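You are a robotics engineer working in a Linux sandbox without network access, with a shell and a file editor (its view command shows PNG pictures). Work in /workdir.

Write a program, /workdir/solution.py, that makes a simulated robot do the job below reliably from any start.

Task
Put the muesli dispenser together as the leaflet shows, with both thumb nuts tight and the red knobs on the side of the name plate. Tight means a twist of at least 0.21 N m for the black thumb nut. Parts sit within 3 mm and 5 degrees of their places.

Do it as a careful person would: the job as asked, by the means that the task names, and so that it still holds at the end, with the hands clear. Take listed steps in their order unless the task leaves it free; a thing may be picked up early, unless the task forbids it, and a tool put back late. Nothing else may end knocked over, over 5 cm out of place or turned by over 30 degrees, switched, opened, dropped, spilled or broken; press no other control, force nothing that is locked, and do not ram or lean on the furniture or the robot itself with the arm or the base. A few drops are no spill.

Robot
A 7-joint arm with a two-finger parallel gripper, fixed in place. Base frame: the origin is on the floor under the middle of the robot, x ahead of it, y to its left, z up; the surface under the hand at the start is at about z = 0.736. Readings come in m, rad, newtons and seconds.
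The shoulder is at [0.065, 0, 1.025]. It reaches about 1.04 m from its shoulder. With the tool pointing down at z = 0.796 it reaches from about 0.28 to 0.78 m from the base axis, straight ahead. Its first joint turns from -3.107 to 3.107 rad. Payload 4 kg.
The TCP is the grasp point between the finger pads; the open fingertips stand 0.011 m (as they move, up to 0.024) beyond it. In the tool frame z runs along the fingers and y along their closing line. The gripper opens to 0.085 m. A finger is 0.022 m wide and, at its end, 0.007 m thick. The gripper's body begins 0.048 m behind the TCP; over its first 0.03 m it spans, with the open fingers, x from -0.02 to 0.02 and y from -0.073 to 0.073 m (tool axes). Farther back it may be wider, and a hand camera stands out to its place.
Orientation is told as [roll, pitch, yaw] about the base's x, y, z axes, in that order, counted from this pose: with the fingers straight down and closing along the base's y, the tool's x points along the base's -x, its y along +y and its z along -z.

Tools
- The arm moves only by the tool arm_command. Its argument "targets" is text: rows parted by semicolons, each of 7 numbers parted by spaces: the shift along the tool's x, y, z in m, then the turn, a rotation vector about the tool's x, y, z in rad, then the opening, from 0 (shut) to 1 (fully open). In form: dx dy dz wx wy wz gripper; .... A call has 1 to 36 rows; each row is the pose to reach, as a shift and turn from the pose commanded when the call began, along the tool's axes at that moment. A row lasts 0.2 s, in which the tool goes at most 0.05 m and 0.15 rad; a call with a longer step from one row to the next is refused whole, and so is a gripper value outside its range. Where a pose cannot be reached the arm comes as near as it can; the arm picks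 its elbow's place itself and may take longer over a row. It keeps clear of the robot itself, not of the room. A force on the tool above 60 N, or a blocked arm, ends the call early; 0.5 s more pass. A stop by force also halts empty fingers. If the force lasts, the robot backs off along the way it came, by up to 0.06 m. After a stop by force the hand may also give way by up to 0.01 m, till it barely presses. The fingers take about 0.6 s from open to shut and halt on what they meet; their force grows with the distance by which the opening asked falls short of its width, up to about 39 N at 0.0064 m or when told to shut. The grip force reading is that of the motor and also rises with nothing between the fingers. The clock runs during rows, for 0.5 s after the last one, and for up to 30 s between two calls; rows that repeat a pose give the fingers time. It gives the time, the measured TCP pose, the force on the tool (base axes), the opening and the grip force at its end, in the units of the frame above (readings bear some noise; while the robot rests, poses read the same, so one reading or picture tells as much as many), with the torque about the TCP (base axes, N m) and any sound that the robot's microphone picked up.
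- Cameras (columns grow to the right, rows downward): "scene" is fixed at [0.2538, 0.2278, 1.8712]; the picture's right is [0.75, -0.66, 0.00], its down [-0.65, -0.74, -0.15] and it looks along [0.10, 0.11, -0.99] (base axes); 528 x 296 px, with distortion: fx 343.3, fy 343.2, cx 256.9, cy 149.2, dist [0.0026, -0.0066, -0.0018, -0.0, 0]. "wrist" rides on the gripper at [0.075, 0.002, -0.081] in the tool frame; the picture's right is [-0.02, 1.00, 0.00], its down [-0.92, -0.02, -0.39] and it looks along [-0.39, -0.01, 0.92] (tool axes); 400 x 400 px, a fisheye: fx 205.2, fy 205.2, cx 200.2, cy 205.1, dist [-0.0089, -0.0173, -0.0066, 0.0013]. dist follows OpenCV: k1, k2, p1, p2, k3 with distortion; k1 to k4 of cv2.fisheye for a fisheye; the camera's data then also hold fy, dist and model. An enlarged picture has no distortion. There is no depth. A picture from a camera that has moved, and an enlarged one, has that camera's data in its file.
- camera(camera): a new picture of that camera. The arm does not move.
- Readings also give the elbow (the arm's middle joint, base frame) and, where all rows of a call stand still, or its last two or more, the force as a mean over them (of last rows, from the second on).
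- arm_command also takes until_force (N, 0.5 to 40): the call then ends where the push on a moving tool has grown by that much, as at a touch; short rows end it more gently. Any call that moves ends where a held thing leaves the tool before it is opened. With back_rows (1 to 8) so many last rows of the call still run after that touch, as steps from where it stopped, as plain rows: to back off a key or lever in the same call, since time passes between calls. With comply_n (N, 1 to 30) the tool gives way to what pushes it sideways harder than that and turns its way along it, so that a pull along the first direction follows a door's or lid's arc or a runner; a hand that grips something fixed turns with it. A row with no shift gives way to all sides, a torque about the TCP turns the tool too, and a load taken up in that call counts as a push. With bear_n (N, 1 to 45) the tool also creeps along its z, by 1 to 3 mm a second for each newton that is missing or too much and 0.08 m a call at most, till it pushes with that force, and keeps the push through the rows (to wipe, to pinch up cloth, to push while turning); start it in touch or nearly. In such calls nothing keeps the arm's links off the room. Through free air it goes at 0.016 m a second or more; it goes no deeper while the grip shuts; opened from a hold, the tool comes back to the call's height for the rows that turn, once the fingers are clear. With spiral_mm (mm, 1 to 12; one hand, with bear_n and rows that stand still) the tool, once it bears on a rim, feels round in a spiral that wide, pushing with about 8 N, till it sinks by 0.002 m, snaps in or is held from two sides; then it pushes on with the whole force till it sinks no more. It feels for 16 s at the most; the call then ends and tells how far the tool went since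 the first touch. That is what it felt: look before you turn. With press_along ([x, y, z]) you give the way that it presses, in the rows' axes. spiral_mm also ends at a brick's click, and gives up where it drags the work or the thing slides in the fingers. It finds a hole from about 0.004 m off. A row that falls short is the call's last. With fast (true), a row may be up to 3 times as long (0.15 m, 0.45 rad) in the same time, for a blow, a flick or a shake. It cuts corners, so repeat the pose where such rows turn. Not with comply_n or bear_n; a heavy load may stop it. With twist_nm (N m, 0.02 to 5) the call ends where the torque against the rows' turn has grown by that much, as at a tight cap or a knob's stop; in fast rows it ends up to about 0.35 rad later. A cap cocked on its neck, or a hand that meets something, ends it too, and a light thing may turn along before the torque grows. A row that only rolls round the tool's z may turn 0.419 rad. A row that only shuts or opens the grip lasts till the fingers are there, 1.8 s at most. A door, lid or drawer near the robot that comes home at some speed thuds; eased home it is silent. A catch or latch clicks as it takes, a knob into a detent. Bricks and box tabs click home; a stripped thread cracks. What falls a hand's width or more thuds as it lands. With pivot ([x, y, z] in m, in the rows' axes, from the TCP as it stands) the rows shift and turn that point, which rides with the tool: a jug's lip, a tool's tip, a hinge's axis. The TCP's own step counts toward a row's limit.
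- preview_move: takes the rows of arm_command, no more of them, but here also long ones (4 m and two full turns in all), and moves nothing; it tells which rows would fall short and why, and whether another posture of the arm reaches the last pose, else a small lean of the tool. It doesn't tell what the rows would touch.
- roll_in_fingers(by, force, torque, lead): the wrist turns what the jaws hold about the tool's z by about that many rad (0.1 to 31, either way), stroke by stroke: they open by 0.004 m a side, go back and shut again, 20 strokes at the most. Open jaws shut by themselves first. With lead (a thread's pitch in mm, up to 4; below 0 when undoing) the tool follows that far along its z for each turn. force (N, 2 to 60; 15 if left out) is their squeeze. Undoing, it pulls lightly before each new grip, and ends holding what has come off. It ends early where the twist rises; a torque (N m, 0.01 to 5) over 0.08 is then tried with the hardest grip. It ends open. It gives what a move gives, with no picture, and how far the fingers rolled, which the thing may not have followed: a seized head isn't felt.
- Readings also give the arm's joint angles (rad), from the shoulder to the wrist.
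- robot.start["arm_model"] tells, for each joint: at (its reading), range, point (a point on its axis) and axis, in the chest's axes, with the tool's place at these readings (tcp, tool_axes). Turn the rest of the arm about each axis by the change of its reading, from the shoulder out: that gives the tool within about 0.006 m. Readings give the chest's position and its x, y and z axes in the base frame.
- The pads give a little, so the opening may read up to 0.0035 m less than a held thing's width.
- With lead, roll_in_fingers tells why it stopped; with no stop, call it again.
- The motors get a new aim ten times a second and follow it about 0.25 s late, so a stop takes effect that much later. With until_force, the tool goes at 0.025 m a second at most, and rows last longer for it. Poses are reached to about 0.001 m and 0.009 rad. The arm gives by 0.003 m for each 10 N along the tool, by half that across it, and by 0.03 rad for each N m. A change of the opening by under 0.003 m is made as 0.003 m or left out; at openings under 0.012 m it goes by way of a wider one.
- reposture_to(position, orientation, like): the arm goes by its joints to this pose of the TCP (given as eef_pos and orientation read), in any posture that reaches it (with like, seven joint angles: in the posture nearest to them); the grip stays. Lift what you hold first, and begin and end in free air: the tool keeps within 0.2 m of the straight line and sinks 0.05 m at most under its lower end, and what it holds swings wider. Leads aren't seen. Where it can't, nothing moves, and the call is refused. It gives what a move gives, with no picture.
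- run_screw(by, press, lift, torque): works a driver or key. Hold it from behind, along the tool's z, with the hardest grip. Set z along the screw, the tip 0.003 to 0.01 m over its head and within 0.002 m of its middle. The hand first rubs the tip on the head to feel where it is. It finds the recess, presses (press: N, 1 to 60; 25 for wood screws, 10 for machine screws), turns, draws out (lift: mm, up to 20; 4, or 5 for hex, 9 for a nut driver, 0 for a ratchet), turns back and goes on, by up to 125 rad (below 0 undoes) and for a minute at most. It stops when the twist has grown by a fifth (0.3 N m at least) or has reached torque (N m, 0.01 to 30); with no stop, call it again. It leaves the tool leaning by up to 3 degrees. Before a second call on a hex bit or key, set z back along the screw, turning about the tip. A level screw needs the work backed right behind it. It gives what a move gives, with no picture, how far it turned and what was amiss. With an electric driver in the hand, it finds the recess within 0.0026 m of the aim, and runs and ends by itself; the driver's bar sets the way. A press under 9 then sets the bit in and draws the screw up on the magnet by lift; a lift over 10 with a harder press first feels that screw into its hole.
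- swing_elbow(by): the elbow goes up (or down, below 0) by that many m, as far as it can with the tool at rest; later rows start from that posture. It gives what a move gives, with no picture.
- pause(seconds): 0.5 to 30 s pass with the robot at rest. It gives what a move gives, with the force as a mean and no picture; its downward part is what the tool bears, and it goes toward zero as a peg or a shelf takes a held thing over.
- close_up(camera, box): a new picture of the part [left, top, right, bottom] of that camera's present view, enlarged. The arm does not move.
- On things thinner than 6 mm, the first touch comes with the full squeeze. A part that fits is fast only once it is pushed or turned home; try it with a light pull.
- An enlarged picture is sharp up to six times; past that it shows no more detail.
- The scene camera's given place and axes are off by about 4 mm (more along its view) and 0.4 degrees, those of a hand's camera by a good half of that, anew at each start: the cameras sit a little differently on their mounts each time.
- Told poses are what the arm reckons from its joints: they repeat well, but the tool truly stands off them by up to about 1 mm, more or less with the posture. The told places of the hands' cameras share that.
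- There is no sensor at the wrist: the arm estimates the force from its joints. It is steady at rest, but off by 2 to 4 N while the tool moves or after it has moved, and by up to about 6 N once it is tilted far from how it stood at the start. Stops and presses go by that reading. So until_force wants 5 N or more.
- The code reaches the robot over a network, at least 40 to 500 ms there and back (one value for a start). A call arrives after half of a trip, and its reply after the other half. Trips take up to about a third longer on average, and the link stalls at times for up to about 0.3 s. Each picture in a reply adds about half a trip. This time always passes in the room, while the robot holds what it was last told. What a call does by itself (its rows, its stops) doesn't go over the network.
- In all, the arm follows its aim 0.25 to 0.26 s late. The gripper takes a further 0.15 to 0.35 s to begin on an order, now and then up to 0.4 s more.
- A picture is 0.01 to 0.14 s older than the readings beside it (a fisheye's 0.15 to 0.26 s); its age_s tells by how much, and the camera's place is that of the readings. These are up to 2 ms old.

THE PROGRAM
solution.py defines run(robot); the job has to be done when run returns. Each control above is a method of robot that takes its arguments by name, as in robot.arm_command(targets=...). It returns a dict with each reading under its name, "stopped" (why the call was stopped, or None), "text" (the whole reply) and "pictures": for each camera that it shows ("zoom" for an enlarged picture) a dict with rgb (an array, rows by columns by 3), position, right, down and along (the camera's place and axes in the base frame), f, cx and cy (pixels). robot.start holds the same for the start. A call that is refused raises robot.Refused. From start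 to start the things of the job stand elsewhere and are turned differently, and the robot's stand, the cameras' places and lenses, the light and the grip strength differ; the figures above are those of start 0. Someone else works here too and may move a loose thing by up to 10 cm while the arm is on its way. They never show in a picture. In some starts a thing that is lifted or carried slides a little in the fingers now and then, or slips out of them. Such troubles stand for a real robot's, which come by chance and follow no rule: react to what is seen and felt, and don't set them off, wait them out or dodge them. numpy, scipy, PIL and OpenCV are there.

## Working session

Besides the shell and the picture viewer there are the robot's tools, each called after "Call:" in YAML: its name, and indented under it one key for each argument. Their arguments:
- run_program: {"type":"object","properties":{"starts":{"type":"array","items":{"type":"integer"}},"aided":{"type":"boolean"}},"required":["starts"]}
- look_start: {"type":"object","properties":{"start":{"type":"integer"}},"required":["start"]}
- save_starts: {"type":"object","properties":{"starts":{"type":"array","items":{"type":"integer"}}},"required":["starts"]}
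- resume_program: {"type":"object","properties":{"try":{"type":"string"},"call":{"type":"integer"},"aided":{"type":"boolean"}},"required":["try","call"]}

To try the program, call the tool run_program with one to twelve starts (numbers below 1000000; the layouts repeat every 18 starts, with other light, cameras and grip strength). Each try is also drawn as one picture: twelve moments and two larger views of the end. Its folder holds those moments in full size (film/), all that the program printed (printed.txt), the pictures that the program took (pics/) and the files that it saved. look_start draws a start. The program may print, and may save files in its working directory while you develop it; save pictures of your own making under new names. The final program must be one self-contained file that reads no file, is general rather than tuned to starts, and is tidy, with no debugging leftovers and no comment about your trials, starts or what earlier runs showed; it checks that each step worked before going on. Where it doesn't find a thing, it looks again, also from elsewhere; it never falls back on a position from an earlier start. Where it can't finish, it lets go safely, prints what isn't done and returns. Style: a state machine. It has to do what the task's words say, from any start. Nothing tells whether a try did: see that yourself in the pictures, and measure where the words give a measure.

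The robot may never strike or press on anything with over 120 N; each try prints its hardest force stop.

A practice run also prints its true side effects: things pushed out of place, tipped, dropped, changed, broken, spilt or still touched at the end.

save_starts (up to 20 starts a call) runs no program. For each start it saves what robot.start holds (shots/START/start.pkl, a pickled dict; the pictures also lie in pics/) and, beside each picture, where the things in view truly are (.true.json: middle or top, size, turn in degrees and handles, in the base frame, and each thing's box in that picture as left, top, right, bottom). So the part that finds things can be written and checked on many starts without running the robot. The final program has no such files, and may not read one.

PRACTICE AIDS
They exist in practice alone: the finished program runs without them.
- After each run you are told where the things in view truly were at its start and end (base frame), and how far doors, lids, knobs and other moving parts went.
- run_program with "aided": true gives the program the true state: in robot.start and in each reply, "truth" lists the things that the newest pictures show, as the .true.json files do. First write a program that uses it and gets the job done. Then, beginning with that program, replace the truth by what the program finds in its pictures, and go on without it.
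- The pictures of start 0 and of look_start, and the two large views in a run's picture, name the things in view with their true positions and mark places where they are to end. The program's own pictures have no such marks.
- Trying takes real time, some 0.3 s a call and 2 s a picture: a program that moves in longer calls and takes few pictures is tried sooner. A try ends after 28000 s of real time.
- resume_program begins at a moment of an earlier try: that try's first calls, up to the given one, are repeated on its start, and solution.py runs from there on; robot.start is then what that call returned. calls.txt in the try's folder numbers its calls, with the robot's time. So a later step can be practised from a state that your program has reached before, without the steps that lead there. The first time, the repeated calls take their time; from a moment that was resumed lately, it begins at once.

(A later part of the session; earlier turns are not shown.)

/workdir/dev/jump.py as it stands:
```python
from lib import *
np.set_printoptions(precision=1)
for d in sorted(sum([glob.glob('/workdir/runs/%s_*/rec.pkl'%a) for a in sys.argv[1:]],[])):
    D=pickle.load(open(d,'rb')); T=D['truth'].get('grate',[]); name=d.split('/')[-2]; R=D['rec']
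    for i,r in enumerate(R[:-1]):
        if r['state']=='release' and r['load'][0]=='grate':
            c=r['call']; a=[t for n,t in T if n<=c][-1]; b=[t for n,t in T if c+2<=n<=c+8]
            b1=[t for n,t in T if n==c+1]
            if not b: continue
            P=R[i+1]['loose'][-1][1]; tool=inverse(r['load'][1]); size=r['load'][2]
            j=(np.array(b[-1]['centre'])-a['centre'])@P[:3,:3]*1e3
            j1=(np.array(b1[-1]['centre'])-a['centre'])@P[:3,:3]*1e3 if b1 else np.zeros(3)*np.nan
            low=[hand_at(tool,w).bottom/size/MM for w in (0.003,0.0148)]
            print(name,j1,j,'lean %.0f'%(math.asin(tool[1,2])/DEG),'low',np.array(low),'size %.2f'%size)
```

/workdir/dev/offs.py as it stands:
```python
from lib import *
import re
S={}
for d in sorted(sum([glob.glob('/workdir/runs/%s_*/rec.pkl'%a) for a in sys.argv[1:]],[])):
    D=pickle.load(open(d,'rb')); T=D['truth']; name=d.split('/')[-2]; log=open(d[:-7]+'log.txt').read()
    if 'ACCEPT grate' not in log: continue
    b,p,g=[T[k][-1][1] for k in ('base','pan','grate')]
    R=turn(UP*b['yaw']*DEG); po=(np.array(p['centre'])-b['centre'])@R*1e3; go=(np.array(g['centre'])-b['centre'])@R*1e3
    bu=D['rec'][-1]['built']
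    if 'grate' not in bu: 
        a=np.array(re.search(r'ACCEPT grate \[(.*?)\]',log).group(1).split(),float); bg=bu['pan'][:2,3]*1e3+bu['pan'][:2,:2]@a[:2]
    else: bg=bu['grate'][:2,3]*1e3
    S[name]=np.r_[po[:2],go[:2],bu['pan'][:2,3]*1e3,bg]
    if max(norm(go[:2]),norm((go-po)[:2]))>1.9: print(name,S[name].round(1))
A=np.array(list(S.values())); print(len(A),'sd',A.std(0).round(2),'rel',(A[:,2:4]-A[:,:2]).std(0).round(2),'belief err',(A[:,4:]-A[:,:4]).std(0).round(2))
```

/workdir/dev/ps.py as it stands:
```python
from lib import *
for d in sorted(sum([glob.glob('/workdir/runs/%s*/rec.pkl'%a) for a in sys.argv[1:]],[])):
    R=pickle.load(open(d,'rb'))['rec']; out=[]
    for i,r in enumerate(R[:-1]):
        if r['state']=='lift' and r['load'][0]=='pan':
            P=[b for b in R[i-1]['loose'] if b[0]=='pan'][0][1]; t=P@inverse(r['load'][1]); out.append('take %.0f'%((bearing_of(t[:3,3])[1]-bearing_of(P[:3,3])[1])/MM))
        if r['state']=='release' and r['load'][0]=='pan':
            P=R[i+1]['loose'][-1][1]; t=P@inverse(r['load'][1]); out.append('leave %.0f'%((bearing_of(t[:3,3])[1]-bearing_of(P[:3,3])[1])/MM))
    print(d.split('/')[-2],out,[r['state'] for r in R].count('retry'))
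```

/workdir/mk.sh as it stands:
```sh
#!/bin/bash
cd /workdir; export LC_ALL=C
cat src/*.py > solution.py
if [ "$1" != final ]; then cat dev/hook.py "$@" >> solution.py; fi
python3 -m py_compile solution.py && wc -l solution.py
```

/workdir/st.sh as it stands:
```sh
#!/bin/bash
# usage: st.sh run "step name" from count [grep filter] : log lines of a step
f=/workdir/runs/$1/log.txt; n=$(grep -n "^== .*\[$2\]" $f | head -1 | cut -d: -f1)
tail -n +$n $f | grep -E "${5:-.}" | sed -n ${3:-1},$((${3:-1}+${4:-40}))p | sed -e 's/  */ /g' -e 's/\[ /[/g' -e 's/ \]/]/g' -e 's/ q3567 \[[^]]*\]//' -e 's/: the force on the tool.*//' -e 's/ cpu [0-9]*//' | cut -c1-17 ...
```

```bash
cd /workdir; (cd dev; python3 offs.py 029; python3 ps.py 029; python3 jump.py 029); for s in 241 260 262 162 259; do echo $s; grep -E "fit_seated|ACCEPT|TROUBLE|== retry" runs/029_start$s/log.txt | sed -e 's/  */ /g' | cut -c1-150; done
```

```text
029_start162 [ 0.5 -0.8 -1.4  0.3 -0.1 -0.4 -0.3  0. ]
029_start241 [ 0.   0.  -1.8 -1.3  0.8 -0.3 -1.2 -0.5]
029_start259 [-0.8 -1.2 -0.2  1.  -0.7 -0.4 -0.4  1.3]
029_start260 [-0.7  0.7 -2.1  0.7 -0.1  1.3 -0.9  0.6]
9 sd [0.75 0.54 1.01 0.64 0.57 0.6  0.6  0.5 ] rel [0.86 0.95] belief err [0.59 0.43 0.51 0.35]
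029_start162 ['take -37', 'leave 52'] 0
029_start173 ['take 46', 'leave -48'] 0
029_start241 ['take 44', 'take 44', 'leave 47'] 4
029_start255 ['take 43', 'leave 48'] 0
029_start256 ['take 43', 'leave -46'] 0
029_start257 ['take 39', 'leave -51'] 0
029_start258 ['take 38', 'leave 51'] 0
029_start259 ['take 44', 'leave -47'] 0
029_start260 ['take 49', 'leave -48'] 0
029_start262 ['take 33', 'leave -53'] 0
029_start162 [0. 0. 0.] [0. 0. 0.] lean 45 low [13.2 13.1] size 1.00
029_start241 [-1.  -0.2 -1. ] [-0.2  1.  -1. ] lean 33 low [17.  16.8] size 0.92
029_start255 [ 0.  0. -1.] [ 0.  0. -1.] lean 45 low [14.3 14.2] size 0.95
029_start256 [0. 0. 0.] [0. 0. 0.] lean 45 low [14.9 14.8] size 0.95
029_start257 [0. 0. 0.] [0. 0. 0.] lean 40 low [14.3 14.2] size 0.95
029_start258 [0.5 0.9 0. ] [0.5 0.9 0. ] lean 45 low [14.3 14.2] size 0.95
029_start259 [-0.2  1.   0. ] [-0.2  1.   0. ] lean 35 low [13.6 13.5] size 0.92
029_start260 [ 2.8 -0.  -1. ] [ 2.8 -0.  -1. ] lean -46 low [13.9 13.8] size 0.93
029_start260 [ 1.4 -0.   0. ] [ 1.4 -0.   0. ] lean -45 low [14.1 14. ] size 0.93
029_start262 [-0.  0. -1.] [-0.  0. -1.] lean -45 low [16.5 16.4] size 0.96
029_start262 [ 1.2  0.8 -1. ] [ 1.2  0.8 -1. ] lean -44 low [13.3 13.2] size 0.96
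241
!! TROUBLE bring pan stopped in row 5: the held thing left the tool; the commanded pose is now the measured one
 fit_seated14 pan 0.74/237 moved [-0.7 0.3 0.2] [-0. -0. -0.2] true [-0.5 0.4 -0.2] tilt 0/0.1 yaw -0.4 
 fit_seated16 pan 0.82/506 moved [-0.8 0.3 0.3] [-0. -0. 0.] true [-0.2 0.5 -0. ] tilt 0/0.0 yaw -0.3 
 ACCEPT pan [ 0.8 -0.3 0.3] askew 0.4 drift 0.9
== retry [grate] call 167 cpu 183
== retry [grate] call 187 cpu 187
== retry [grate] call 204 cpu 191
== retry [grate] call 216 cpu 193
 fit_seated59 grate 0.92/849 moved [ 0.4 2.7 -1.4] [-0.3 0.4 1. ] true [-1.4 0.1 0. ] tilt 0/0.5 yaw 0.6 LOOSE
 fit_seated61 grate 0.83/1821 moved [ 0.4 -0.6 0.5] [-0.1 -0.4 -0.3] true [-0.7 0.3 0.5] tilt 0/0.3 yaw 0.3 LOOSE
 ACCEPT grate [-2. -0.2 1. ] askew 1.0 drift 1.4
260
 fit_seated10 pan 0.87/217 moved [ 0.3 -1.3 0. ] [ 0. -0.1 -0.3] true [ 0.4 0.8 -2. ] tilt 0/0.1 yaw 0.5 
 fit_seated12 pan 0.84/395 moved [ 0.1 -1.3 0.2] [-0. 0. -0.1] true [ 0.5 0.8 -1.6] tilt 0/0.0 yaw 0.4 
 ACCEPT pan [-0.1 1.3 0.2] askew 0.2 drift 1.3
 fit_seated23 grate 0.89/674 moved [-0.8 0.6 0.2] [ 0. 0. -0.2] true [ 0.3 1.1 -2.1] tilt 0/0.0 yaw 0.2 
 fit_seated25 grate 0.92/1642 moved [0.3 0.2 0.3] [ 0.6 0.3 -0.1] true [ 0. 1.3 -1.8] tilt 0/0.7 yaw 0.1 LOOSE
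 fit_seated36 grate 0.91/685 moved [0.4 0.9 0.2] [0. 0.1 0.1] true [ 0.8 0.5 -2.1] tilt 0/0.1 yaw -0.5 
 fit_seated38 grate 0.88/1653 moved [0.8 0.7 0.1] [ 0. 0.1 -0. ] true [ 0.5 0.5 -2.5] tilt 0/0.1 yaw -0.5 
 ACCEPT grate [-0.8 -0.7 0.1] askew 0.2 drift 1.1
262
 fit_seated12 pan 0.92/203 moved [ 0.9 -0.2 -0.2] [ 0.1 -0.1 0.1] true [ 1.8 -0.1 -0.4] tilt 0/0.1 yaw -0.1 
 fit_seated14 pan 0.81/420 moved [1.1 0.1 0. ] [ 0. -0.1 -0. ] true [1.2 0.2 0.2] tilt 0/0.1 yaw -0.1 
 ACCEPT pan [-1.1 -0.1 0. ] askew 0.3 drift 1.1
 fit_seated29 grate 0.93/701 moved [ 0.3 -0.8 -0.1] [ 0. -0. 0.1] true [-0.3 0.7 -0.7] tilt 0/0.0 yaw 0.2 
 fit_seated31 grate 0.72/1698 moved [ 0. -1.4 0.2] [-0. 0. -0.1] true [ 0.8 0.6 -0.1] tilt 0/0.0 yaw 0.0 
 fit_seated44 grate 0.92/681 moved [-0.3 0.5 -0.2] [ 0. -0. 0.] true [-0.3 0.5 -0.8] tilt 0/0.0 yaw -0.0 
 fit_seated46 grate 0.72/1679 moved [-0.5 -0.2 0.1] [-0. -0. 0.1] true [0.9 1. 0. ] tilt 0/0.0 yaw 0.0 
 ACCEPT grate [0.5 0.2 0.1] askew 0.3 drift 0.6
162
 fit_seated12 pan 0.71/189 moved [ 0.2 -0.4 0.3] [-0.1 -0. -0.2] true [ 0.1 0.3 -1.4] tilt 0/0.1 yaw -0.2 
 fit_seated14 pan 0.85/404 moved [-0.1 -0.4 0.5] [-0. -0.1 0. ] true [-0.4 0.6 -1.3] tilt 0/0.1 yaw -0.2 
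 ACCEPT pan [-0.1 -0.4 0.5] askew 0.1 drift 0.4
 fit_seated25 grate 0.91/671 moved [-0. 0.2 0. ] [-0. 0. -0.] true [ 0.2 -0.4 -1.7] tilt 0/0.0 yaw -0.2 
 fit_seated27 grate 0.87/1636 moved [-0.2 0.4 0. ] [-0.1 0. -0. ] true [ 0.3 -0.9 -1.7] tilt 0/0.1 yaw -0.2 
 ACCEPT grate [-0.2 0.4 0. ] askew 0.1 drift 0.3
259
 fit_seated12 pan 0.83/186 moved [-0.4 -0.7 0.2] [-0.1 0. 0.2] true [-0.3 0.5 -0.4] tilt 0/0.1 yaw 0.3 
 fit_seated14 pan 0.89/448 moved [-0.7 -0.4 0.3] [-0.1 0.1 -0.2] true [-0.6 0.5 0. ] tilt 0/0.1 yaw 0.0 
 ACCEPT pan [-0.7 -0.4 0.3] askew 0.1 drift 0.8
 fit_seated27 grate 0.93/860 moved [0.2 1.7 0.2] [-0.1 0.2 -0.2] true [-1.2 0.7 -0.1] tilt 0/0.2 yaw 0.2 
 fit_seated29 grate 0.85/1799 moved [0.3 1.7 0.2] [ 0.1 0.1 -0.2] true [-0.3 0.4 -0.1] tilt 0/0.1 yaw -0.1 
 ACCEPT grate [0.3 1.7 0.2] askew 0.2 drift 1.4
```

```bash
cd /workdir; ./st.sh 029_start241 grate 1 70 "grip|OFF|fit_load|retry|insert|STOP"
```

```text
 grip grate cost 0.00 w 2.8 polar [-69. 577. 771. 38. -14. -110.] 
 fit_load19 grate 0.82/591 moved [0.3 0.9 0.7] [-0.5 -0.1 -0.3] true [1.1 0.3 -0.8] tilt 0/0.7 yaw -0.6 
 fit_load20 grate 0.85/629 moved [0.2 -0.5 -3.3] [-0.2 -0.6 -0.9] true [0.8 -0.1 1.3] tilt 1/0.5 yaw -0.8 
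 OFF [-0. -2.3 37.6] [0.4 -0.2 -0.7] 
 fit_load22 grate 0.88/611 moved [-0.1 -2.4 -2.1] [-0.9 0.2 -0.] true [1.3 0.2 0.5] tilt 0/0.8 yaw -1.2 
 OFF [0.4 -1.6 17.2] [-0.7 -0.4 0.2] SLID
 fit_load24 grate 0.90/611 moved [0.1 -0.3 -0.1] [-0.3 -0. -0.1] true [2.1 0. 0.7] tilt 1/0.4 yaw -1.3 
 OFF [-0. 0. 17.3] [-0.4 0. -0.6] 
== insert [grate] call 163
 c164 t401 arm_ 8 [498.3 -154.6 796.3] F [0. -0. 4.] Tz 0.02 w2.9 g37 STOP in row 7
 fit_load26 grate 0.85/604 moved [0. 0.3 -0.2] [0.1 -0.1 0.] true [1.1 -0.2 0.5] tilt 1/0.7 yaw -0.6 
 OFF [0.1 1.3 6.1] [0.6 -0.3 0.4] 
== retry [grate] call 167
 fit_load28 grate 0.90/611 moved [0.1 -0.2 -0.2] [-0.2 -0. -0.1] true [1.9 -0.1 0.5] tilt 1/0.2 yaw -0.8 
 OFF [-2.4 -0.7 17.1] [-0.1 -0.1 0.2] 
 fit_load30 grate 0.88/617 moved [0. -0.2 -0.4] [-0.6 0.2 0.1] true [1.3 -0.7 -0.2] tilt 1/0.5 yaw -1.0 
 OFF [-0.6 0.5 17.6] [-0.2 0.5 0.3] 
 fit_load32 grate 0.88/612 moved [0. -0.2 -0.2] [-0.3 0. -0.1] true [1.9 -0.1 0.1] tilt 1/0.5 yaw -1.2 
 OFF [0.7 -0.2 16.9] [0.2 -0.5 -0.6] 
 fit_load34 grate 0.88/612 moved [0.1 -0.2 -0.2] [-0.3 0. -0.] true [1.4 -0.6 0.3] tilt 1/0.1 yaw -0.7 
 OFF [-0.2 0.2 16.8] [0. 0.1 -0.] 
== insert [grate] call 183
 c184 t422 arm_ 8 [497.9 -152.1 801.4] F [1. -1. 2.] Tz 0.15 w2.9 g36 STOP in row 6
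 fit_load36 grate 0.86/627 moved [0.1 1.1 -0.4] [2. -0. 0.] true [1.3 -0.7 -0.2] tilt 5/2.9 yaw -0.6 
 OFF [-0.8 1.9 11.7] [2.9 -0.1 -0.2] 
== retry [grate] call 187
 fit_load38 grate 0.91/639 moved [-0.1 1.1 -0.2] [2. 0.3 0.2] true [1.1 -0.8 -0.6] tilt 4/2.6 yaw -0.5 
 OFF [4.6 2.2 17.1] [2.6 0.4 0.2] 
 fit_load40 grate 0.89/624 moved [-0. 1.3 0.3] [2.8 0.1 0.1] true [1. -0.3 0.] tilt 2/0.8 yaw -0.5 
 OFF [0.5 -0.1 17.5] [0.7 -0.3 0.8] 
 fit_load42 grate 0.85/641 moved [-0.1 1.5 0.3] [2.9 0.1 0.1] true [1.4 -0.7 0.1] tilt 1/0.2 yaw -0.5 
 OFF [0. 0.4 16.4] [0.2 -0.2 -0.4] 
== insert [grate] call 199
 fit_load44 grate 0.86/525 moved [0. 1. 0.3] [0.7 -0.1 0.3] true [0.2 0.1 0.6] tilt 4/3.0 yaw -0.9 
 OFF [0.2 1.4 3.6] [3. -0.2 0.] SLID
== retry [grate] call 204
 fit_load46 grate 0.89/652 moved [-0.1 -0.6 -0.] [-0.4 0.1 0.] true [1. -0.2 0.3] tilt 4/2.4 yaw -0.8 
 OFF [-4.1 -1.9 17.6] [2.4 0. 0.1] 
 fit_load48 grate 0.84/651 moved [-0.1 -0.3 0.3] [-0. 0.2 0.1] true [0.3 -0.8 0.3] tilt 1/0.7 yaw -0.6 
 OFF [-0.1 0.3 17.5] [0.6 0.3 0.3] 
== insert [grate] call 212
 c213 t457 arm_ 8 [495.8 -153.3 804.7] F [1. 0. -0.] Tz 0.08 w2.9 g37 STOP in row 6
 fit_load50 grate 0.85/659 moved [-0. 0.8 0.1] [1.9 -0. -0.1] true [1.2 0.1 0.2] tilt 3/1.8 yaw -0.3 
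 OFF [-0.4 1.9 13.5] [1.8 -0.2 -0.4] 
== retry [grate] call 216
 fit_load52 grate 0.85/655 moved [-0.1 0.7 0.2] [1.8 0.1 -0.] true [0.8 -0.1 -0.] tilt 3/1.7 yaw -0.3 
 OFF [2.2 5.6 17.3] [1.7 -0.1 -0.4] 
 fit_load54 grate 0.84/656 moved [-0.2 0.8 0.2] [1.8 0.2 -0.] true [1.2 -0.7 0.7] tilt 1/0.3 yaw -0.9 
 OFF [0.3 0.6 16.9] [0.3 -0. 0.1] 
== insert [grate] call 224
 fit_load56 grate 0.95/567 moved [-0.1 1.6 0.2] [2.2 0.2 0.4] true [0.3 -0.8 0.4] tilt 0/0.1 yaw -0.5 
 OFF [-0.6 1.5 1.7] [0.1 0.1 1.] 
```

```bash
cd /workdir; ./mk.sh final; cp solution.py tmp/solution_030.py
```

```text
2347 solution.py
```

Call:
run_program:
  starts: [263,264,265,266,267,268,269,270,271,272,273,274]

```text
start 263: the program ran to its end; ended at 1820 s after 766 calls; force stops 0; side effects: none; picture: runs/030_start263/film.png
truly, at the start (base frame, m): muesli dispenser base middle [0.575, 0.112, 0.802], turned -62.0 degrees; crumb pan middle [0.304, 0.278, 0.741], turned -65.0 degrees; wire grate middle [0.577, -0.237, 0.748], turned -61.0 degrees; dispenser deck middle [0.46, 0.039, 0.738], turned -67.0 degrees; portion chute middle [0.358, 0.459, 0.775], turned 178.0 degrees; paddle wheel middle [0.489, 0.639, 0.75], turned 17.0 degrees; muesli hopper middle [0.529, 0.444, 0.796], turned 90.0 degrees; muesli hopper lid middle [0.426, 0.306, 0.75], turned -64.0 degrees; portion chute middle [0.694, 0.189, 0.775], turned -81.0 degrees; paddle wheel middle [0.842, -0.184, 0.75], turned 111.0 degrees; muesli hopper middle [0.979, -0.093, 0.796], turned -10.0 degrees; muesli hopper lid middle [0.686, -0.066, 0.75], turned -180.0 degrees; black thumb nut middle [0.304, 0.54, 0.74], turned -55.0 degrees; black thumb nut middle [0.745, -0.217, 0.74], turned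 -10.0 degrees
truly, at the end (base frame, m): muesli dispenser base middle [0.575, 0.111, 0.802], turned -62.0 degrees; crumb pan middle [0.575, 0.111, 0.754], turned 117.0 degrees; wire grate middle [0.575, 0.111, 0.765], turned -63.0 degrees; dispenser deck middle [0.574, 0.11, 0.859], turned -63.0 degrees; portion chute middle [0.55, 0.158, 0.879], turned 117.0 degrees; paddle wheel middle [0.539, 0.151, 0.888], turned -63.0 degrees; muesli hopper middle [0.551, 0.158, 0.974], turned 58.0 degrees; muesli hopper lid middle [0.552, 0.158, 1.047], turned -76.0 degrees; portion chute middle [0.6, 0.062, 0.879], turned -63.0 degrees; paddle wheel middle [0.588, 0.056, 0.888], turned 117.0 degrees; muesli hopper middle [0.6, 0.061, 0.974], turned 53.0 degrees; muesli hopper lid middle [0.6, 0.061, 1.047], turned -169.0 degrees; black thumb nut middle [0.517, 0.222, 0.871], turned 78.0 degrees; black thumb nut middle [0.633, -0.001, 0.871], turned 102.0 degrees
bring: stopped in row 8: the held thing left the tool; the commanded pose is now the measured one
lift: stopped in row 5: the held thing left the tool; the commanded pose is now the measured one
approach: the chute is not where it was
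set_down: stopped in row 10: the held thing left the tool; the commanded pose is now the measured one
lift: stopped in row 7: the held thing left the tool; the commanded pose is now the measured one
bring: stopped in row 11: the held thing left the tool; the commanded pose is now the measured one
The dispenser is put together.

start 264: the program ran to its end; ended at 1439 s after 676 calls; force stops 0; side effects: none; picture: runs/030_start264/film.png
truly, at the start (base frame, m): muesli dispenser base middle [0.457, 0.333, 0.809], turned -47.0 degrees; crumb pan middle [0.126, 0.493, 0.746], turned -69.0 degrees; wire grate middle [0.472, 0.014, 0.753], turned -53.0 degrees; dispenser deck middle [0.297, 0.257, 0.742], turned -41.0 degrees; portion chute middle [0.283, 0.533, 0.781], turned 26.0 degrees; paddle wheel middle [0.286, 0.618, 0.755], turned 135.0 degrees; muesli hopper middle [0.388, 0.643, 0.803], turned 38.0 degrees; muesli hopper lid middle [0.138, 0.705, 0.755], turned 41.0 degrees; portion chute middle [0.724, 0.207, 0.781], turned -13.0 degrees; paddle wheel middle [0.657, -0.016, 0.755], turned 134.0 degrees; muesli hopper middle [0.79, 0.093, 0.803], turned -153.0 degrees; muesli hopper lid middle [0.608, 0.134, 0.755], turned 0.0 degrees; black thumb nut middle [0.434, 0.729, 0.745], turned 9.0 degrees; black thumb nut middle [0.676, -0.157, 0.745], turned 89.0 degrees
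truly, at the end (base frame, m): muesli dispenser base middle [0.457, 0.332, 0.809], turned -47.0 degrees; crumb pan middle [0.457, 0.332, 0.759], turned 133.0 degrees; wire grate middle [0.457, 0.333, 0.77], turned 133.0 degrees; dispenser deck middle [0.456, 0.333, 0.868], turned -47.0 degrees; portion chute middle [0.418, 0.374, 0.89], turned -47.0 degrees; paddle wheel middle [0.485, 0.281, 0.898], turned -47.0 degrees; muesli hopper middle [0.418, 0.374, 0.989], turned -54.0 degrees; muesli hopper lid middle [0.495, 0.291, 1.065], turned -28.0 degrees; portion chute middle [0.495, 0.291, 0.89], turned -47.0 degrees; paddle wheel middle [0.409, 0.365, 0.898], turned -47.0 degrees; muesli hopper middle [0.495, 0.291, 0.989], turned -109.0 degrees; muesli hopper lid middle [0.419, 0.375, 1.065], turned 32.0 degrees; black thumb nut middle [0.546, 0.236, 0.881], turned 77.0 degrees; black thumb nut middle [0.367, 0.429, 0.881], turned -132.0 degrees
grasp: something is in the fingers' way
bring: stopped in row 15: the held thing left the tool; the commanded pose is now the measured one
The dispenser is put together.

start 265: the program ran to its end; ended at 1296 s after 614 calls; force stops 0; side effects: none; picture: runs/030_start265/film.png
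truly, at the start (base frame, m): muesli dispenser base middle [0.453, -0.241, 0.817], turned -112.0 degrees; crumb pan middle [0.392, 0.118, 0.752], turned -113.0 degrees; wire grate middle [0.218, -0.482, 0.759], turned -108.0 degrees; dispenser deck middle [0.294, -0.186, 0.748], turned -110.0 degrees; portion chute middle [0.645, -0.165, 0.788], turned 43.0 degrees; paddle wheel middle [0.579, 0.187, 0.761], turned 51.0 degrees; muesli hopper middle [0.698, 0.171, 0.811], turned -22.0 degrees; muesli hopper lid middle [0.537, 0.02, 0.761], turned -115.0 degrees; portion chute middle [0.616, -0.258, 0.788], turned -140.0 degrees; paddle wheel middle [0.407, -0.65, 0.761], turned 179.0 degrees; muesli hopper middle [0.529, -0.607, 0.811], turned -137.0 degrees; muesli hopper lid middle [0.375, -0.456, 0.761], turned -123.0 degrees; black thumb nut middle [0.501, 0.261, 0.751], turned -103.0 degrees; black thumb nut middle [0.317, -0.7, 0.751], turned -129.0 degrees
truly, at the end (base frame, m): muesli dispenser base middle [0.453, -0.241, 0.817], turned -112.0 degrees; crumb pan middle [0.453, -0.241, 0.766], turned 68.0 degrees; wire grate middle [0.453, -0.241, 0.777], turned -112.0 degrees; dispenser deck middle [0.453, -0.241, 0.877], turned -112.0 degrees; portion chute middle [0.431, -0.294, 0.899], turned 67.0 degrees; paddle wheel middle [0.419, -0.289, 0.908], turned -113.0 degrees; muesli hopper middle [0.474, -0.188, 1.0], turned -74.0 degrees; muesli hopper lid middle [0.474, -0.188, 1.078], turned -133.0 degrees; portion chute middle [0.475, -0.188, 0.899], turned -112.0 degrees; paddle wheel middle [0.461, -0.182, 0.908], turned -112.0 degrees; muesli hopper middle [0.431, -0.295, 1.0], turned -111.0 degrees; muesli hopper lid middle [0.431, -0.295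, 1.078], turned -103.0 degrees; black thumb nut middle [0.503, -0.116, 0.89], turned 22.0 degrees; black thumb nut middle [0.402, -0.365, 0.89], turned 61.0 degrees
The dispenser is put together.

start 266: the program ran to its end; ended at 1314 s after 627 calls; force stops 0; side effects: none; picture: runs/030_start266/film.png
truly, at the start (base frame, m): muesli dispenser base middle [0.487, 0.348, 0.806], turned -47.0 degrees; crumb pan middle [0.138, 0.412, 0.745], turned 132.0 degrees; wire grate middle [0.529, -0.007, 0.751], turned -48.0 degrees; dispenser deck middle [0.349, 0.213, 0.741], turned -52.0 degrees; portion chute middle [0.177, 0.647, 0.778], turned 111.0 degrees; paddle wheel middle [0.214, 0.56, 0.753], turned -62.0 degrees; muesli hopper middle [0.398, 0.737, 0.8], turned -102.0 degrees; muesli hopper lid middle [0.296, 0.475, 0.753], turned -38.0 degrees; portion chute middle [0.72, 0.277, 0.778], turned -81.0 degrees; paddle wheel middle [0.747, 0.02, 0.753], turned 105.0 degrees; muesli hopper middle [0.852, 0.214, 0.8], turned 58.0 degrees; muesli hopper lid middle [0.641, 0.187, 0.753], turned -157.0 degrees; black thumb nut middle [0.529, 0.534, 0.744], turned 156.0 degrees; black thumb nut middle [0.624, 0.029, 0.744], turned 164.0 degrees
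truly, at the end (base frame, m): muesli dispenser base middle [0.487, 0.347, 0.806], turned -47.0 degrees; crumb pan middle [0.487, 0.347, 0.758], turned -47.0 degrees; wire grate middle [0.487, 0.347, 0.768], turned 133.0 degrees; dispenser deck middle [0.487, 0.348, 0.863], turned -47.0 degrees; portion chute middle [0.45, 0.387, 0.883], turned 133.0 degrees; paddle wheel middle [0.44, 0.378, 0.892], turned -47.0 degrees; muesli hopper middle [0.449, 0.386, 0.979], turned -98.0 degrees; muesli hopper lid middle [0.449, 0.386, 1.052], turned -54.0 degrees; portion chute middle [0.524, 0.308, 0.883], turned -47.0 degrees; paddle wheel middle [0.514, 0.299, 0.892], turned -47.0 degrees; muesli hopper middle [0.524, 0.307, 0.979], turned 75.0 degrees; muesli hopper lid middle [0.525, 0.308, 1.052], turned -129.0 degrees; black thumb nut middle [0.573, 0.255, 0.875], turned -64.0 degrees; black thumb nut middle [0.4, 0.44, 0.875], turned 55.0 degrees
approach: the chute is not where it was
The dispenser is put together.

start 267: the program ran to its end; ended at 1315 s after 625 calls; force stops 0; side effects: none; picture: runs/030_start267/film.png
truly, at the start (base frame, m): muesli dispenser base middle [0.38, 0.429, 0.807], turned -36.0 degrees; crumb pan middle [0.007, 0.512, 0.747], turned -44.0 degrees; wire grate middle [0.591, 0.033, 0.754], turned 131.0 degrees; dispenser deck middle [0.255, 0.287, 0.743], turned 137.0 degrees; portion chute middle [0.363, 0.636, 0.781], turned 85.0 degrees; paddle wheel middle [-0.111, 0.678, 0.756], turned -4.0 degrees; muesli hopper middle [0.127, 0.805, 0.802], turned 122.0 degrees; muesli hopper lid middle [0.178, 0.626, 0.755], turned -144.0 degrees; portion chute middle [0.468, 0.505, 0.781], turned -39.0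 degrees; paddle wheel middle [0.739, 0.136, 0.756], turned -127.0 degrees; muesli hopper middle [0.726, 0.354, 0.802], turned -23.0 degrees; muesli hopper lid middle [0.498, 0.201, 0.755], turned -65.0 degrees; black thumb nut middle [0.092, 0.645, 0.746], turned 125.0 degrees; black thumb nut middle [0.408, 0.147, 0.746], turned 48.0 degrees
truly, at the end (base frame, m): muesli dispenser base middle [0.38, 0.429, 0.807], turned -37.0 degrees; crumb pan middle [0.38, 0.429, 0.76], turned 143.0 degrees; wire grate middle [0.379, 0.429, 0.77], turned 143.0 degrees; dispenser deck middle [0.38, 0.429, 0.864], turned 143.0 degrees; portion chute middle [0.423, 0.397, 0.884], turned 143.0 degrees; paddle wheel middle [0.329, 0.452, 0.893], turned -37.0 degrees; muesli hopper middle [0.423, 0.397, 0.979], turned 104.0 degrees; muesli hopper lid middle [0.423, 0.397, 1.051], turned -173.0 degrees; portion chute middle [0.337, 0.461, 0.884], turned -37.0 degrees; paddle wheel middle [0.415, 0.387, 0.893], turned -37.0 degrees; muesli hopper middle [0.337, 0.461, 0.979], turned -15.0 degrees; muesli hopper lid middle [0.337, 0.461, 1.051], turned -40.0 degrees; black thumb nut middle [0.279, 0.503, 0.876], turned -65.0 degrees; black thumb nut middle [0.48, 0.354, 0.876], turned -67.0 degrees
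lift: the part is not seen in the fingers
bring: stopped in row 8: the held thing left the tool; the commanded pose is now the measured one
The dispenser is put together.

start 268: the program ran to its end; ended at 1407 s after 751 calls; force stops 0; side effects: none; picture: runs/030_start268/film.png
truly, at the start (base frame, m): muesli dispenser base middle [0.375, 0.383, 0.801], turned -43.0 degrees; crumb pan middle [0.067, 0.449, 0.741], turned 155.0 degrees; wire grate middle [0.569, 0.036, 0.747], turned -40.0 degrees; dispenser deck middle [0.28, 0.273, 0.737], turned -39.0 degrees; portion chute middle [-0.055, 0.564, 0.774], turned 28.0 degrees; paddle wheel middle [0.315, 0.666, 0.75], turned 87.0 degrees; muesli hopper middle [0.196, 0.737, 0.795], turned 19.0 degrees; muesli hopper lid middle [0.235, 0.546, 0.749], turned -28.0 degrees; portion chute middle [0.5, 0.502, 0.774], turned -137.0 degrees; paddle wheel middle [0.845, 0.191, 0.75], turned 49.0 degrees; muesli hopper middle [0.721, 0.088, 0.795], turned -144.0 degrees; muesli hopper lid middle [0.557, 0.197, 0.749], turned -57.0 degrees; black thumb nut middle [0.138, 0.627, 0.74], turned 52.0 degrees; black thumb nut middle [0.434, 0.108, 0.74], turned -85.0 degrees
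truly, at the end (base frame, m): muesli dispenser base middle [0.373, 0.382, 0.801], turned -43.0 degrees; crumb pan middle [0.374, 0.382, 0.754], turned 137.0 degrees; wire grate middle [0.374, 0.382, 0.764], turned -43.0 degrees; dispenser deck middle [0.374, 0.381, 0.857], turned -43.0 degrees; portion chute middle [0.334, 0.418, 0.877], turned -43.0 degrees; paddle wheel middle [0.326, 0.41, 0.886], turned -43.0 degrees; muesli hopper middle [0.413, 0.345, 0.972], turned 7.0 degrees; muesli hopper lid middle [0.335, 0.418, 1.044], turned -39.0 degrees; portion chute middle [0.414, 0.345, 0.877], turned -42.0 degrees; paddle wheel middle [0.405, 0.336, 0.886], turned -43.0 degrees; muesli hopper middle [0.334, 0.419, 0.972], turned -97.0 degrees; muesli hopper lid middle [0.413, 0.346, 1.044], turned -38.0 degrees; black thumb nut middle [0.282, 0.466, 0.869], turned 109.0 degrees; black thumb nut middle [0.465, 0.297, 0.869], turned 19.0 degrees
lift: stopped in row 6: the held thing left the tool; the commanded pose is now the measured one
The dispenser is put together.

start 269: the program ran to its end; ended at 1441 s after 632 calls; force stops 0; side effects: none; picture: runs/030_start269/film.png
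truly, at the start (base frame, m): muesli dispenser base middle [0.496, 0.062, 0.818], turned -79.0 degrees; crumb pan middle [0.271, 0.315, 0.756], turned -79.0 degrees; wire grate middle [0.394, -0.295, 0.763], turned 99.0 degrees; dispenser deck middle [0.355, -0.009, 0.752], turned -92.0 degrees; portion chute middle [0.606, 0.224, 0.791], turned -11.0 degrees; paddle wheel middle [0.387, 0.477, 0.765], turned 66.0 degrees; muesli hopper middle [0.574, 0.474, 0.812], turned -90.0 degrees; muesli hopper lid middle [0.406, 0.317, 0.765], turned -85.0 degrees; portion chute middle [0.667, -0.096, 0.791], turned 76.0 degrees; paddle wheel middle [0.574, -0.319, 0.765], turned 35.0 degrees; muesli hopper middle [0.68, -0.195, 0.812], turned 23.0 degrees; muesli hopper lid middle [0.526, -0.162, 0.765], turned 178.0 degrees; black thumb nut middle [0.305, 0.499, 0.755], turned 73.0 degrees; black thumb nut middle [0.617, -0.389, 0.755], turned -119.0 degrees
truly, at the end (base frame, m): muesli dispenser base middle [0.495, 0.062, 0.818], turned -79.0 degrees; crumb pan middle [0.495, 0.062, 0.77], turned 101.0 degrees; wire grate middle [0.494, 0.063, 0.78], turned 102.0 degrees; dispenser deck middle [0.495, 0.062, 0.876], turned -79.0 degrees; portion chute middle [0.484, 0.116, 0.897], turned -79.0 degrees; paddle wheel middle [0.472, 0.113, 0.906], turned -79.0 degrees; muesli hopper middle [0.506, 0.007, 0.995], turned -76.0 degrees; muesli hopper lid middle [0.484, 0.115, 1.069], turned -117.0 degrees; portion chute middle [0.506, 0.007, 0.897], turned -79.0 degrees; paddle wheel middle [0.493, 0.005, 0.906], turned -79.0 degrees; muesli hopper middle [0.484, 0.115, 0.995], turned 65.0 degrees; muesli hopper lid middle [0.506, 0.007, 1.069], turned -154.0 degrees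; black thumb nut middle [0.521, -0.065, 0.889], turned -28.0 degrees; black thumb nut middle [0.47, 0.188, 0.889], turned -147.0 degrees
approach: the wheel is not where it was
The dispenser is put together.

start 270: the program ran to its end; ended at 1321 s after 592 calls; force stops 0; side effects: none; picture: runs/030_start270/film.png
truly, at the start (base frame, m): muesli dispenser base middle [0.434, 0.416, 0.81], turned -33.0 degrees; crumb pan middle [0.097, 0.465, 0.745], turned -49.0 degrees; wire grate middle [0.521, 0.098, 0.752], turned -58.0 degrees; dispenser deck middle [0.334, 0.282, 0.741], turned 160.0 degrees; portion chute middle [0.324, 0.624, 0.781], turned -127.0 degrees; paddle wheel middle [0.055, 0.697, 0.754], turned -166.0 degrees; muesli hopper middle [0.216, 0.684, 0.804], turned -48.0 degrees; muesli hopper lid middle [0.201, 0.55, 0.754], turned -2.0 degrees; portion chute middle [0.683, 0.059, 0.781], turned -175.0 degrees; paddle wheel middle [0.56, 0.211, 0.754], turned -144.0 degrees; muesli hopper middle [0.8, 0.356, 0.804], turned 71.0 degrees; muesli hopper lid middle [0.727, 0.189, 0.754], turned 24.0 degrees; black thumb nut middle [0.154, 0.764, 0.744], turned 10.0 degrees; black thumb nut middle [0.446, 0.047, 0.744], turned -69.0 degrees
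truly, at the end (base frame, m): muesli dispenser base middle [0.433, 0.416, 0.81], turned -33.0 degrees; crumb pan middle [0.433, 0.415, 0.759], turned 147.0 degrees; wire grate middle [0.433, 0.416, 0.77], turned -34.0 degrees; dispenser deck middle [0.433, 0.415, 0.87], turned 146.0 degrees; portion chute middle [0.482, 0.383, 0.892], turned 146.0 degrees; paddle wheel middle [0.488, 0.128, 0.754], turned -60.0 degrees; muesli hopper middle [0.222, 0.683, 0.804], turned -48.0 degrees; muesli hopper lid middle [0.199, 0.553, 0.754], turned -4.0 degrees; portion chute middle [0.385, 0.447, 0.892], turned 147.0 degrees; paddle wheel middle [0.377, 0.436, 0.901], turned -33.0 degrees; muesli hopper middle [0.8, 0.356, 0.804], turned 71.0 degrees; muesli hopper lid middle [0.727, 0.189, 0.754], turned 24.0 degrees; black thumb nut middle [0.546, 0.342, 0.883], turned -101.0 degrees; black thumb nut middle [0.321, 0.489, 0.883], turned 178.0 degrees
set_down: stopped in row 5: the held thing left the tool; the commanded pose is now the measured one
set_down: there is no free way
set_down: there is no free way
set_down: there is no free way
set_down: stopped in row 19: the held thing left the tool; the commanded pose is now the measured one
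Not done: right wheel, left hopper, right hopper, left lid, right lid

start 271: the program ran to its end; ended at 1550 s after 871 calls; force stops 0; side effects: none; picture: runs/030_start271/film.png
truly, at the start (base frame, m): muesli dispenser base middle [0.602, 0.315, 0.819], turned 31.0 degrees; crumb pan middle [0.231, 0.412, 0.756], turned -56.0 degrees; wire grate middle [0.694, -0.062, 0.762], turned -51.0 degrees; dispenser deck middle [0.411, 0.195, 0.752], turned -49.0 degrees; portion chute middle [0.421, 0.425, 0.791], turned -147.0 degrees; paddle wheel middle [0.076, 0.602, 0.765], turned -68.0 degrees; muesli hopper middle [0.472, 0.543, 0.813], turned -89.0 degrees; muesli hopper lid middle [0.322, 0.548, 0.764], turned -147.0 degrees; portion chute middle [0.806, 0.276, 0.791], turned -70.0 degrees; paddle wheel middle [0.772, 0.078, 0.765], turned -52.0 degrees; muesli hopper middle [0.877, 0.143, 0.813], turned 96.0 degrees; muesli hopper lid middle [0.674, 0.177, 0.764], turned -36.0 degrees; black thumb nut middle [0.185, 0.645, 0.755], turned 96.0 degrees; black thumb nut middle [0.577, 0.061, 0.755], turned 110.0 degrees
truly, at the end (base frame, m): muesli dispenser base middle [0.602, 0.315, 0.819], turned 31.0 degrees; crumb pan middle [0.601, 0.315, 0.769], turned -149.0 degrees; wire grate middle [0.602, 0.315, 0.78], turned -149.0 degrees; dispenser deck middle [0.602, 0.315, 0.879], turned 31.0 degrees; portion chute middle [0.553, 0.286, 0.901], turned 31.0 degrees; paddle wheel middle [0.657, 0.332, 0.909], turned 31.0 degrees; muesli hopper middle [0.553, 0.286, 1.001], turned -138.0 degrees; muesli hopper lid middle [0.651, 0.344, 1.077], turned -148.0 degrees; portion chute middle [0.651, 0.344, 0.901], turned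 -149.0 degrees; paddle wheel middle [0.56, 0.275, 0.909], turned 31.0 degrees; muesli hopper middle [0.651, 0.345, 1.001], turned 109.0 degrees; muesli hopper lid middle [0.553, 0.286, 1.077], turned -20.0 degrees; black thumb nut middle [0.716, 0.383, 0.892], turned 54.0 degrees; black thumb nut middle [0.488, 0.247, 0.892], turned 85.0 degrees
The dispenser is put together.

start 272: the program ran to its end; ended at 1287 s after 640 calls; force stops 0; side effects: none; picture: runs/030_start272/film.png
truly, at the start (base frame, m): muesli dispenser base middle [0.57, 0.037, 0.813], turned -103.0 degrees; crumb pan middle [0.45, 0.321, 0.751], turned -105.0 degrees; wire grate middle [0.371, -0.254, 0.758], turned -86.0 degrees; dispenser deck middle [0.418, 0.037, 0.747], turned -95.0 degrees; portion chute middle [0.716, 0.033, 0.785], turned 5.0 degrees; paddle wheel middle [0.574, 0.387, 0.76], turned 5.0 degrees; muesli hopper middle [0.716, 0.23, 0.808], turned 161.0 degrees; muesli hopper lid middle [0.589, 0.253, 0.76], turned -108.0 degrees; portion chute middle [0.709, -0.137, 0.785], turned -140.0 degrees; paddle wheel middle [0.597, -0.507, 0.76], turned 113.0 degrees; muesli hopper middle [0.641, -0.252, 0.808], turned -115.0 degrees; muesli hopper lid middle [0.484, -0.258, 0.76], turned 11.0 degrees; black thumb nut middle [0.713, 0.399, 0.75], turned 121.0 degrees; black thumb nut middle [0.529, -0.377, 0.75], turned 56.0 degrees
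truly, at the end (base frame, m): muesli dispenser base middle [0.569, 0.038, 0.813], turned -103.0 degrees; crumb pan middle [0.57, 0.037, 0.764], turned -103.0 degrees; wire grate middle [0.57, 0.037, 0.775], turned 77.0 degrees; dispenser deck middle [0.568, 0.037, 0.872], turned -103.0 degrees; portion chute middle [0.556, -0.017, 0.893], turned 77.0 degrees; paddle wheel middle [0.569, 0.094, 0.902], turned -102.0 degrees; muesli hopper middle [0.557, -0.017, 0.991], turned 164.0 degrees; muesli hopper lid middle [0.556, -0.017, 1.066], turned -148.0 degrees; portion chute middle [0.581, 0.092, 0.893], turned -102.0 degrees; paddle wheel middle [0.544, -0.014, 0.902], turned -103.0 degrees; muesli hopper middle [0.582, 0.091, 0.991], turned -83.0 degrees; muesli hopper lid middle [0.581, 0.091, 1.066], turned 44.0 degrees; black thumb nut middle [0.54, -0.089, 0.884], turned 10.0 degrees; black thumb nut middle [0.598, 0.164, 0.884], turned 50.0 degrees
grasp: the fingers missed
The dispenser is put together.

start 273: the program ran to its end; ended at 1540 s after 666 calls; force stops 0; side effects: none; picture: runs/030_start273/film.png
truly, at the start (base frame, m): muesli dispenser base middle [0.636, 0.243, 0.819], turned -86.0 degrees; crumb pan middle [0.286, 0.353, 0.757], turned -66.0 degrees; wire grate middle [0.568, -0.138, 0.764], turned -57.0 degrees; dispenser deck middle [0.465, 0.116, 0.754], turned -77.0 degrees; portion chute middle [0.248, 0.616, 0.791], turned -79.0 degrees; paddle wheel middle [0.527, 0.494, 0.766], turned 39.0 degrees; muesli hopper middle [0.434, 0.697, 0.813], turned 120.0 degrees; muesli hopper lid middle [0.425, 0.428, 0.766], turned -61.0 degrees; portion chute middle [0.688, -0.244, 0.791], turned 43.0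 degrees; paddle wheel middle [0.731, -0.144, 0.766], turned -33.0 degrees; muesli hopper middle [0.815, 0.105, 0.813], turned -50.0 degrees; muesli hopper lid middle [0.919, -0.18, 0.766], turned 179.0 degrees; black thumb nut middle [0.443, 0.569, 0.756], turned 117.0 degrees; black thumb nut middle [0.669, 0.011, 0.756], turned 69.0 degrees
truly, at the end (base frame, m): muesli dispenser base middle [0.635, 0.243, 0.819], turned -85.0 degrees; crumb pan middle [0.636, 0.243, 0.771], turned -85.0 degrees; wire grate middle [0.635, 0.241, 0.781], turned -85.0 degrees; dispenser deck middle [0.636, 0.242, 0.877], turned -85.0 degrees; portion chute middle [0.64, 0.188, 0.898], turned -85.0 degrees; paddle wheel middle [0.627, 0.188, 0.906], turned -85.0 degrees; muesli hopper middle [0.639, 0.188, 0.994], turned 94.0 degrees; muesli hopper lid middle [0.631, 0.297, 1.068], turned -69.0 degrees; portion chute middle [0.631, 0.297, 0.898], turned 95.0 degrees; paddle wheel middle [0.618, 0.296, 0.906], turned -85.0 degrees; muesli hopper middle [0.631, 0.296, 0.994], turned -31.0 degrees; muesli hopper lid middle [0.639, 0.188, 1.068], turned -146.0 degrees; black thumb nut middle [0.646, 0.115, 0.889], turned -55.0 degrees; black thumb nut middle [0.625, 0.37, 0.889], turned -26.0 degrees
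The dispenser is put together.

start 274: the program ran to its end; ended at 1449 s after 622 calls; force stops 0; side effects: none; picture: runs/030_start274/film.png
truly, at the start (base frame, m): muesli dispenser base middle [0.46, -0.241, 0.816], turned -97.0 degrees; crumb pan middle [0.354, 0.087, 0.754], turned -109.0 degrees; wire grate middle [0.261, -0.562, 0.761], turned -99.0 degrees; dispenser deck middle [0.307, -0.195, 0.751], turned 78.0 degrees; portion chute middle [0.607, -0.19, 0.788], turned -176.0 degrees; paddle wheel middle [0.509, 0.279, 0.763], turned -169.0 degrees; muesli hopper middle [0.667, 0.062, 0.81], turned -14.0 degrees; muesli hopper lid middle [0.498, 0.029, 0.763], turned 71.0 degrees; portion chute middle [0.595, -0.347, 0.788], turned 138.0 degrees; paddle wheel middle [0.397, -0.606, 0.763], turned -97.0 degrees; muesli hopper middle [0.456, -0.722, 0.81], turned 61.0 degrees; muesli hopper lid middle [0.425, -0.472, 0.763], turned -105.0 degrees; black thumb nut middle [0.613, -0.064, 0.753], turned -6.0 degrees; black thumb nut middle [0.554, -0.518, 0.753], turned -136.0 degrees
truly, at the end (base frame, m): muesli dispenser base middle [0.459, -0.241, 0.816], turned -97.0 degrees; crumb pan middle [0.46, -0.241, 0.768], turned 83.0 degrees; wire grate middle [0.459, -0.241, 0.778], turned -97.0 degrees; dispenser deck middle [0.459, -0.242, 0.874], turned 83.0 degrees; portion chute middle [0.465, -0.187, 0.895], turned -97.0 degrees; paddle wheel middle [0.44, -0.294, 0.903], turned -97.0 degrees; muesli hopper middle [0.465, -0.187, 0.991], turned -48.0 degrees; muesli hopper lid middle [0.465, -0.187, 1.065], turned 53.0 degrees; portion chute middle [0.453, -0.296, 0.895], turned 83.0 degrees; paddle wheel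 middle [0.452, -0.185, 0.903], turned -97.0 degrees; muesli hopper middle [0.452, -0.296, 0.991], turned 85.0 degrees; muesli hopper lid middle [0.453, -0.296, 1.065], turned -96.0 degrees; black thumb nut middle [0.474, -0.114, 0.886], turned -86.0 degrees; black thumb nut middle [0.444, -0.368, 0.886], turned -168.0 degrees
The dispenser is put together.
```

View /workdir/runs/030_start270/film.png

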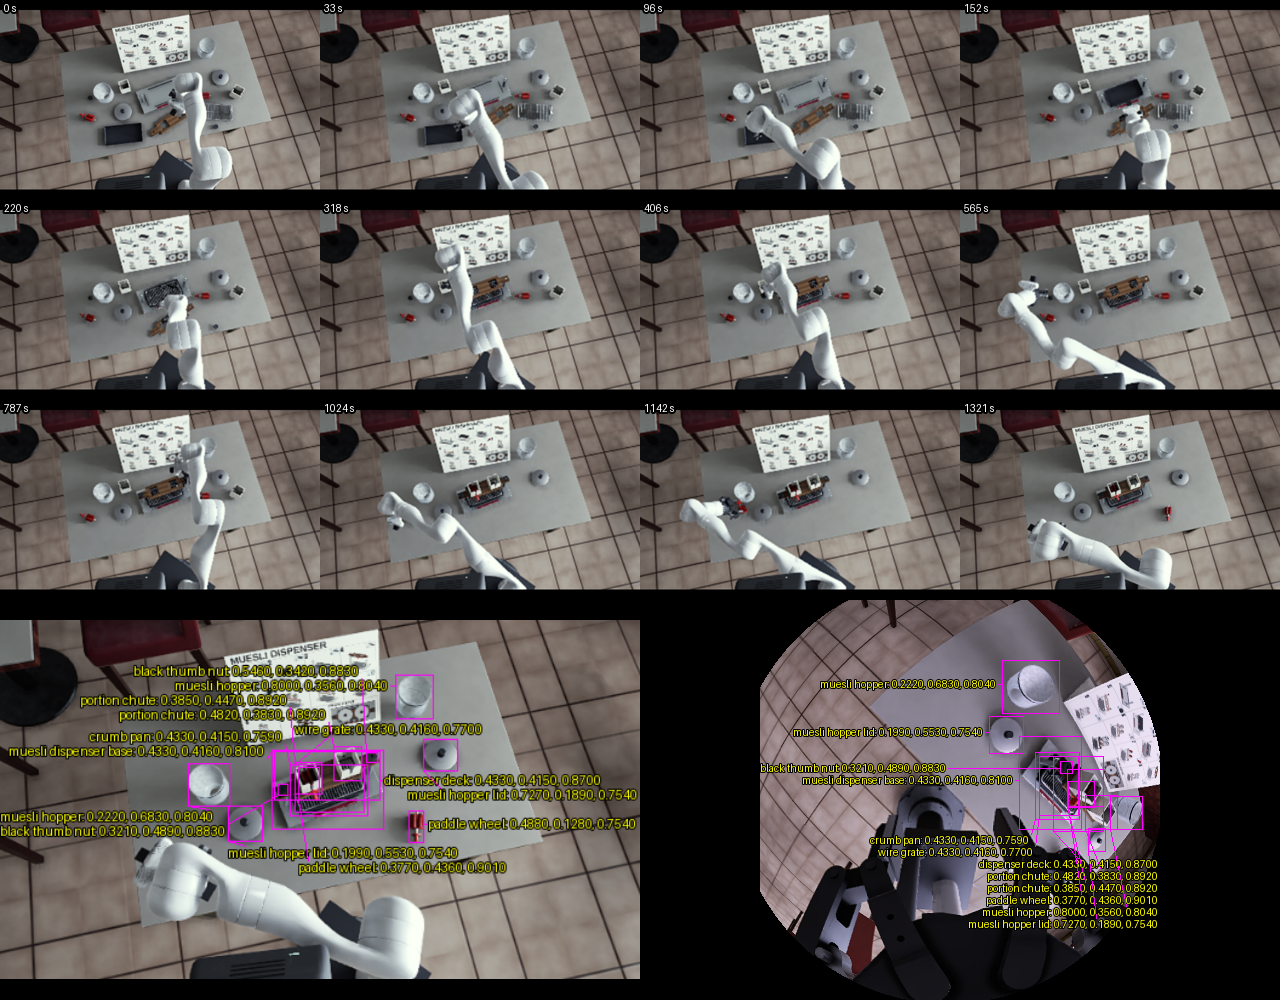

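```bash
cd /workdir; cat dev/raw.py; ls runs/030_start270 | head; sed -n '440,446p' runs/030_start270/calls.txt | cut -c1-300; ls runs/030_start270/pics | tail -4
```

```text
from lib import *
import json,types
def pic(run,n):
    f=glob.glob('/workdir/runs/%s/pics/%03d_*.json'%(run,n))[0]; d=json.load(open(f)); d['rgb']=cv2.imread(f[:-4]+'png')[:,:,::-1]; return d
def rawjob(run,mount):
    j=Job.__new__(Job); j.room=Room(TABLE_ABOUT); j.steps=leaflet_steps(); j.built,j.drawn={"base": np.eye(4)},{"base": np.eye(4)}; j.grips={}
    j.errand=j.load=j.gripped=j.focus=j.anchor=None; j.surveyed=True; j.mirages=[]; j.attempts=j.balked=0
    j.arm=types.SimpleNamespace(lenses={'wrist':Lens('wrist',pic(run,2)),'scene':Lens('scene',pic(run,3))})
    N=sorted(int(os.path.basename(f)[:3]) for f in glob.glob('/workdir/runs/%s/pics/*zoom.json'%run))
    def view(n):
        p=pic(run,n); v=View(p,j.arm.lenses['wrist'],hand_at(told_pose(p)@inverse(mount),0.085)); v.call=n; return v
    j.N=N; j.view=view
    return j
if __name__=='__main__':
    R=Rec('027_start240'); print('good',R.rec[-1]['table'],R.rec[-1]['stand'][2],R.rec[-1]['error'][:3,3]*1e3,R.rec[-1]['ground'])
    j=rawjob('026_start240',R.rec[-1]['mount']); print(j.N[:24])
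    j.views=[j.view(n) for n in j.N[:16]]; j.find_base(); s=j.room.stand; print(s.position,s.size,yaw_of(s.pose)/DEG,j.arm.lenses['wrist'].ground)
    cal=[[j.view(n)] for n in j.N[16:21]]; C=[c[0] for c in cal]; j.travel=lambda p:0; j.lookout=lambda *a:0; j.views_of=lambda b:cal.pop(0)
    j.calibrate(); s=j.room.stand; print(s.position,s.size,yaw_of(s.pose)/DEG,j.arm.lenses['wrist'].error[:3,3]*1e3,[round(share_seen(s,[v],[]),2) for v in C])
    ch=j.charts()
    for kind in ("deck", "pan", "grate", "hopper", "lid", "chute", "wheel", "nut"):
        for f in j.find(kind,ch): print(kind,f.body.centre,'%.2f'%f.share)
    mont([overlay(v,j.room.bodies(),k=1) for v in C[:3]+j.views[-3:]],'/workdir/tmp/a.png')
calls.txt
film
film.png
pics
printed.txt
solution.py
440 997.3 s close_up
441 999.9 s arm_command
442 1002.2 s arm_command
443 1002.4 s close_up
444 1002.6 s close_up
445 1013.5 s arm_command
446 1015.4 s arm_command
636_zoom.json
636_zoom.png
637_zoom.json
637_zoom.png
```

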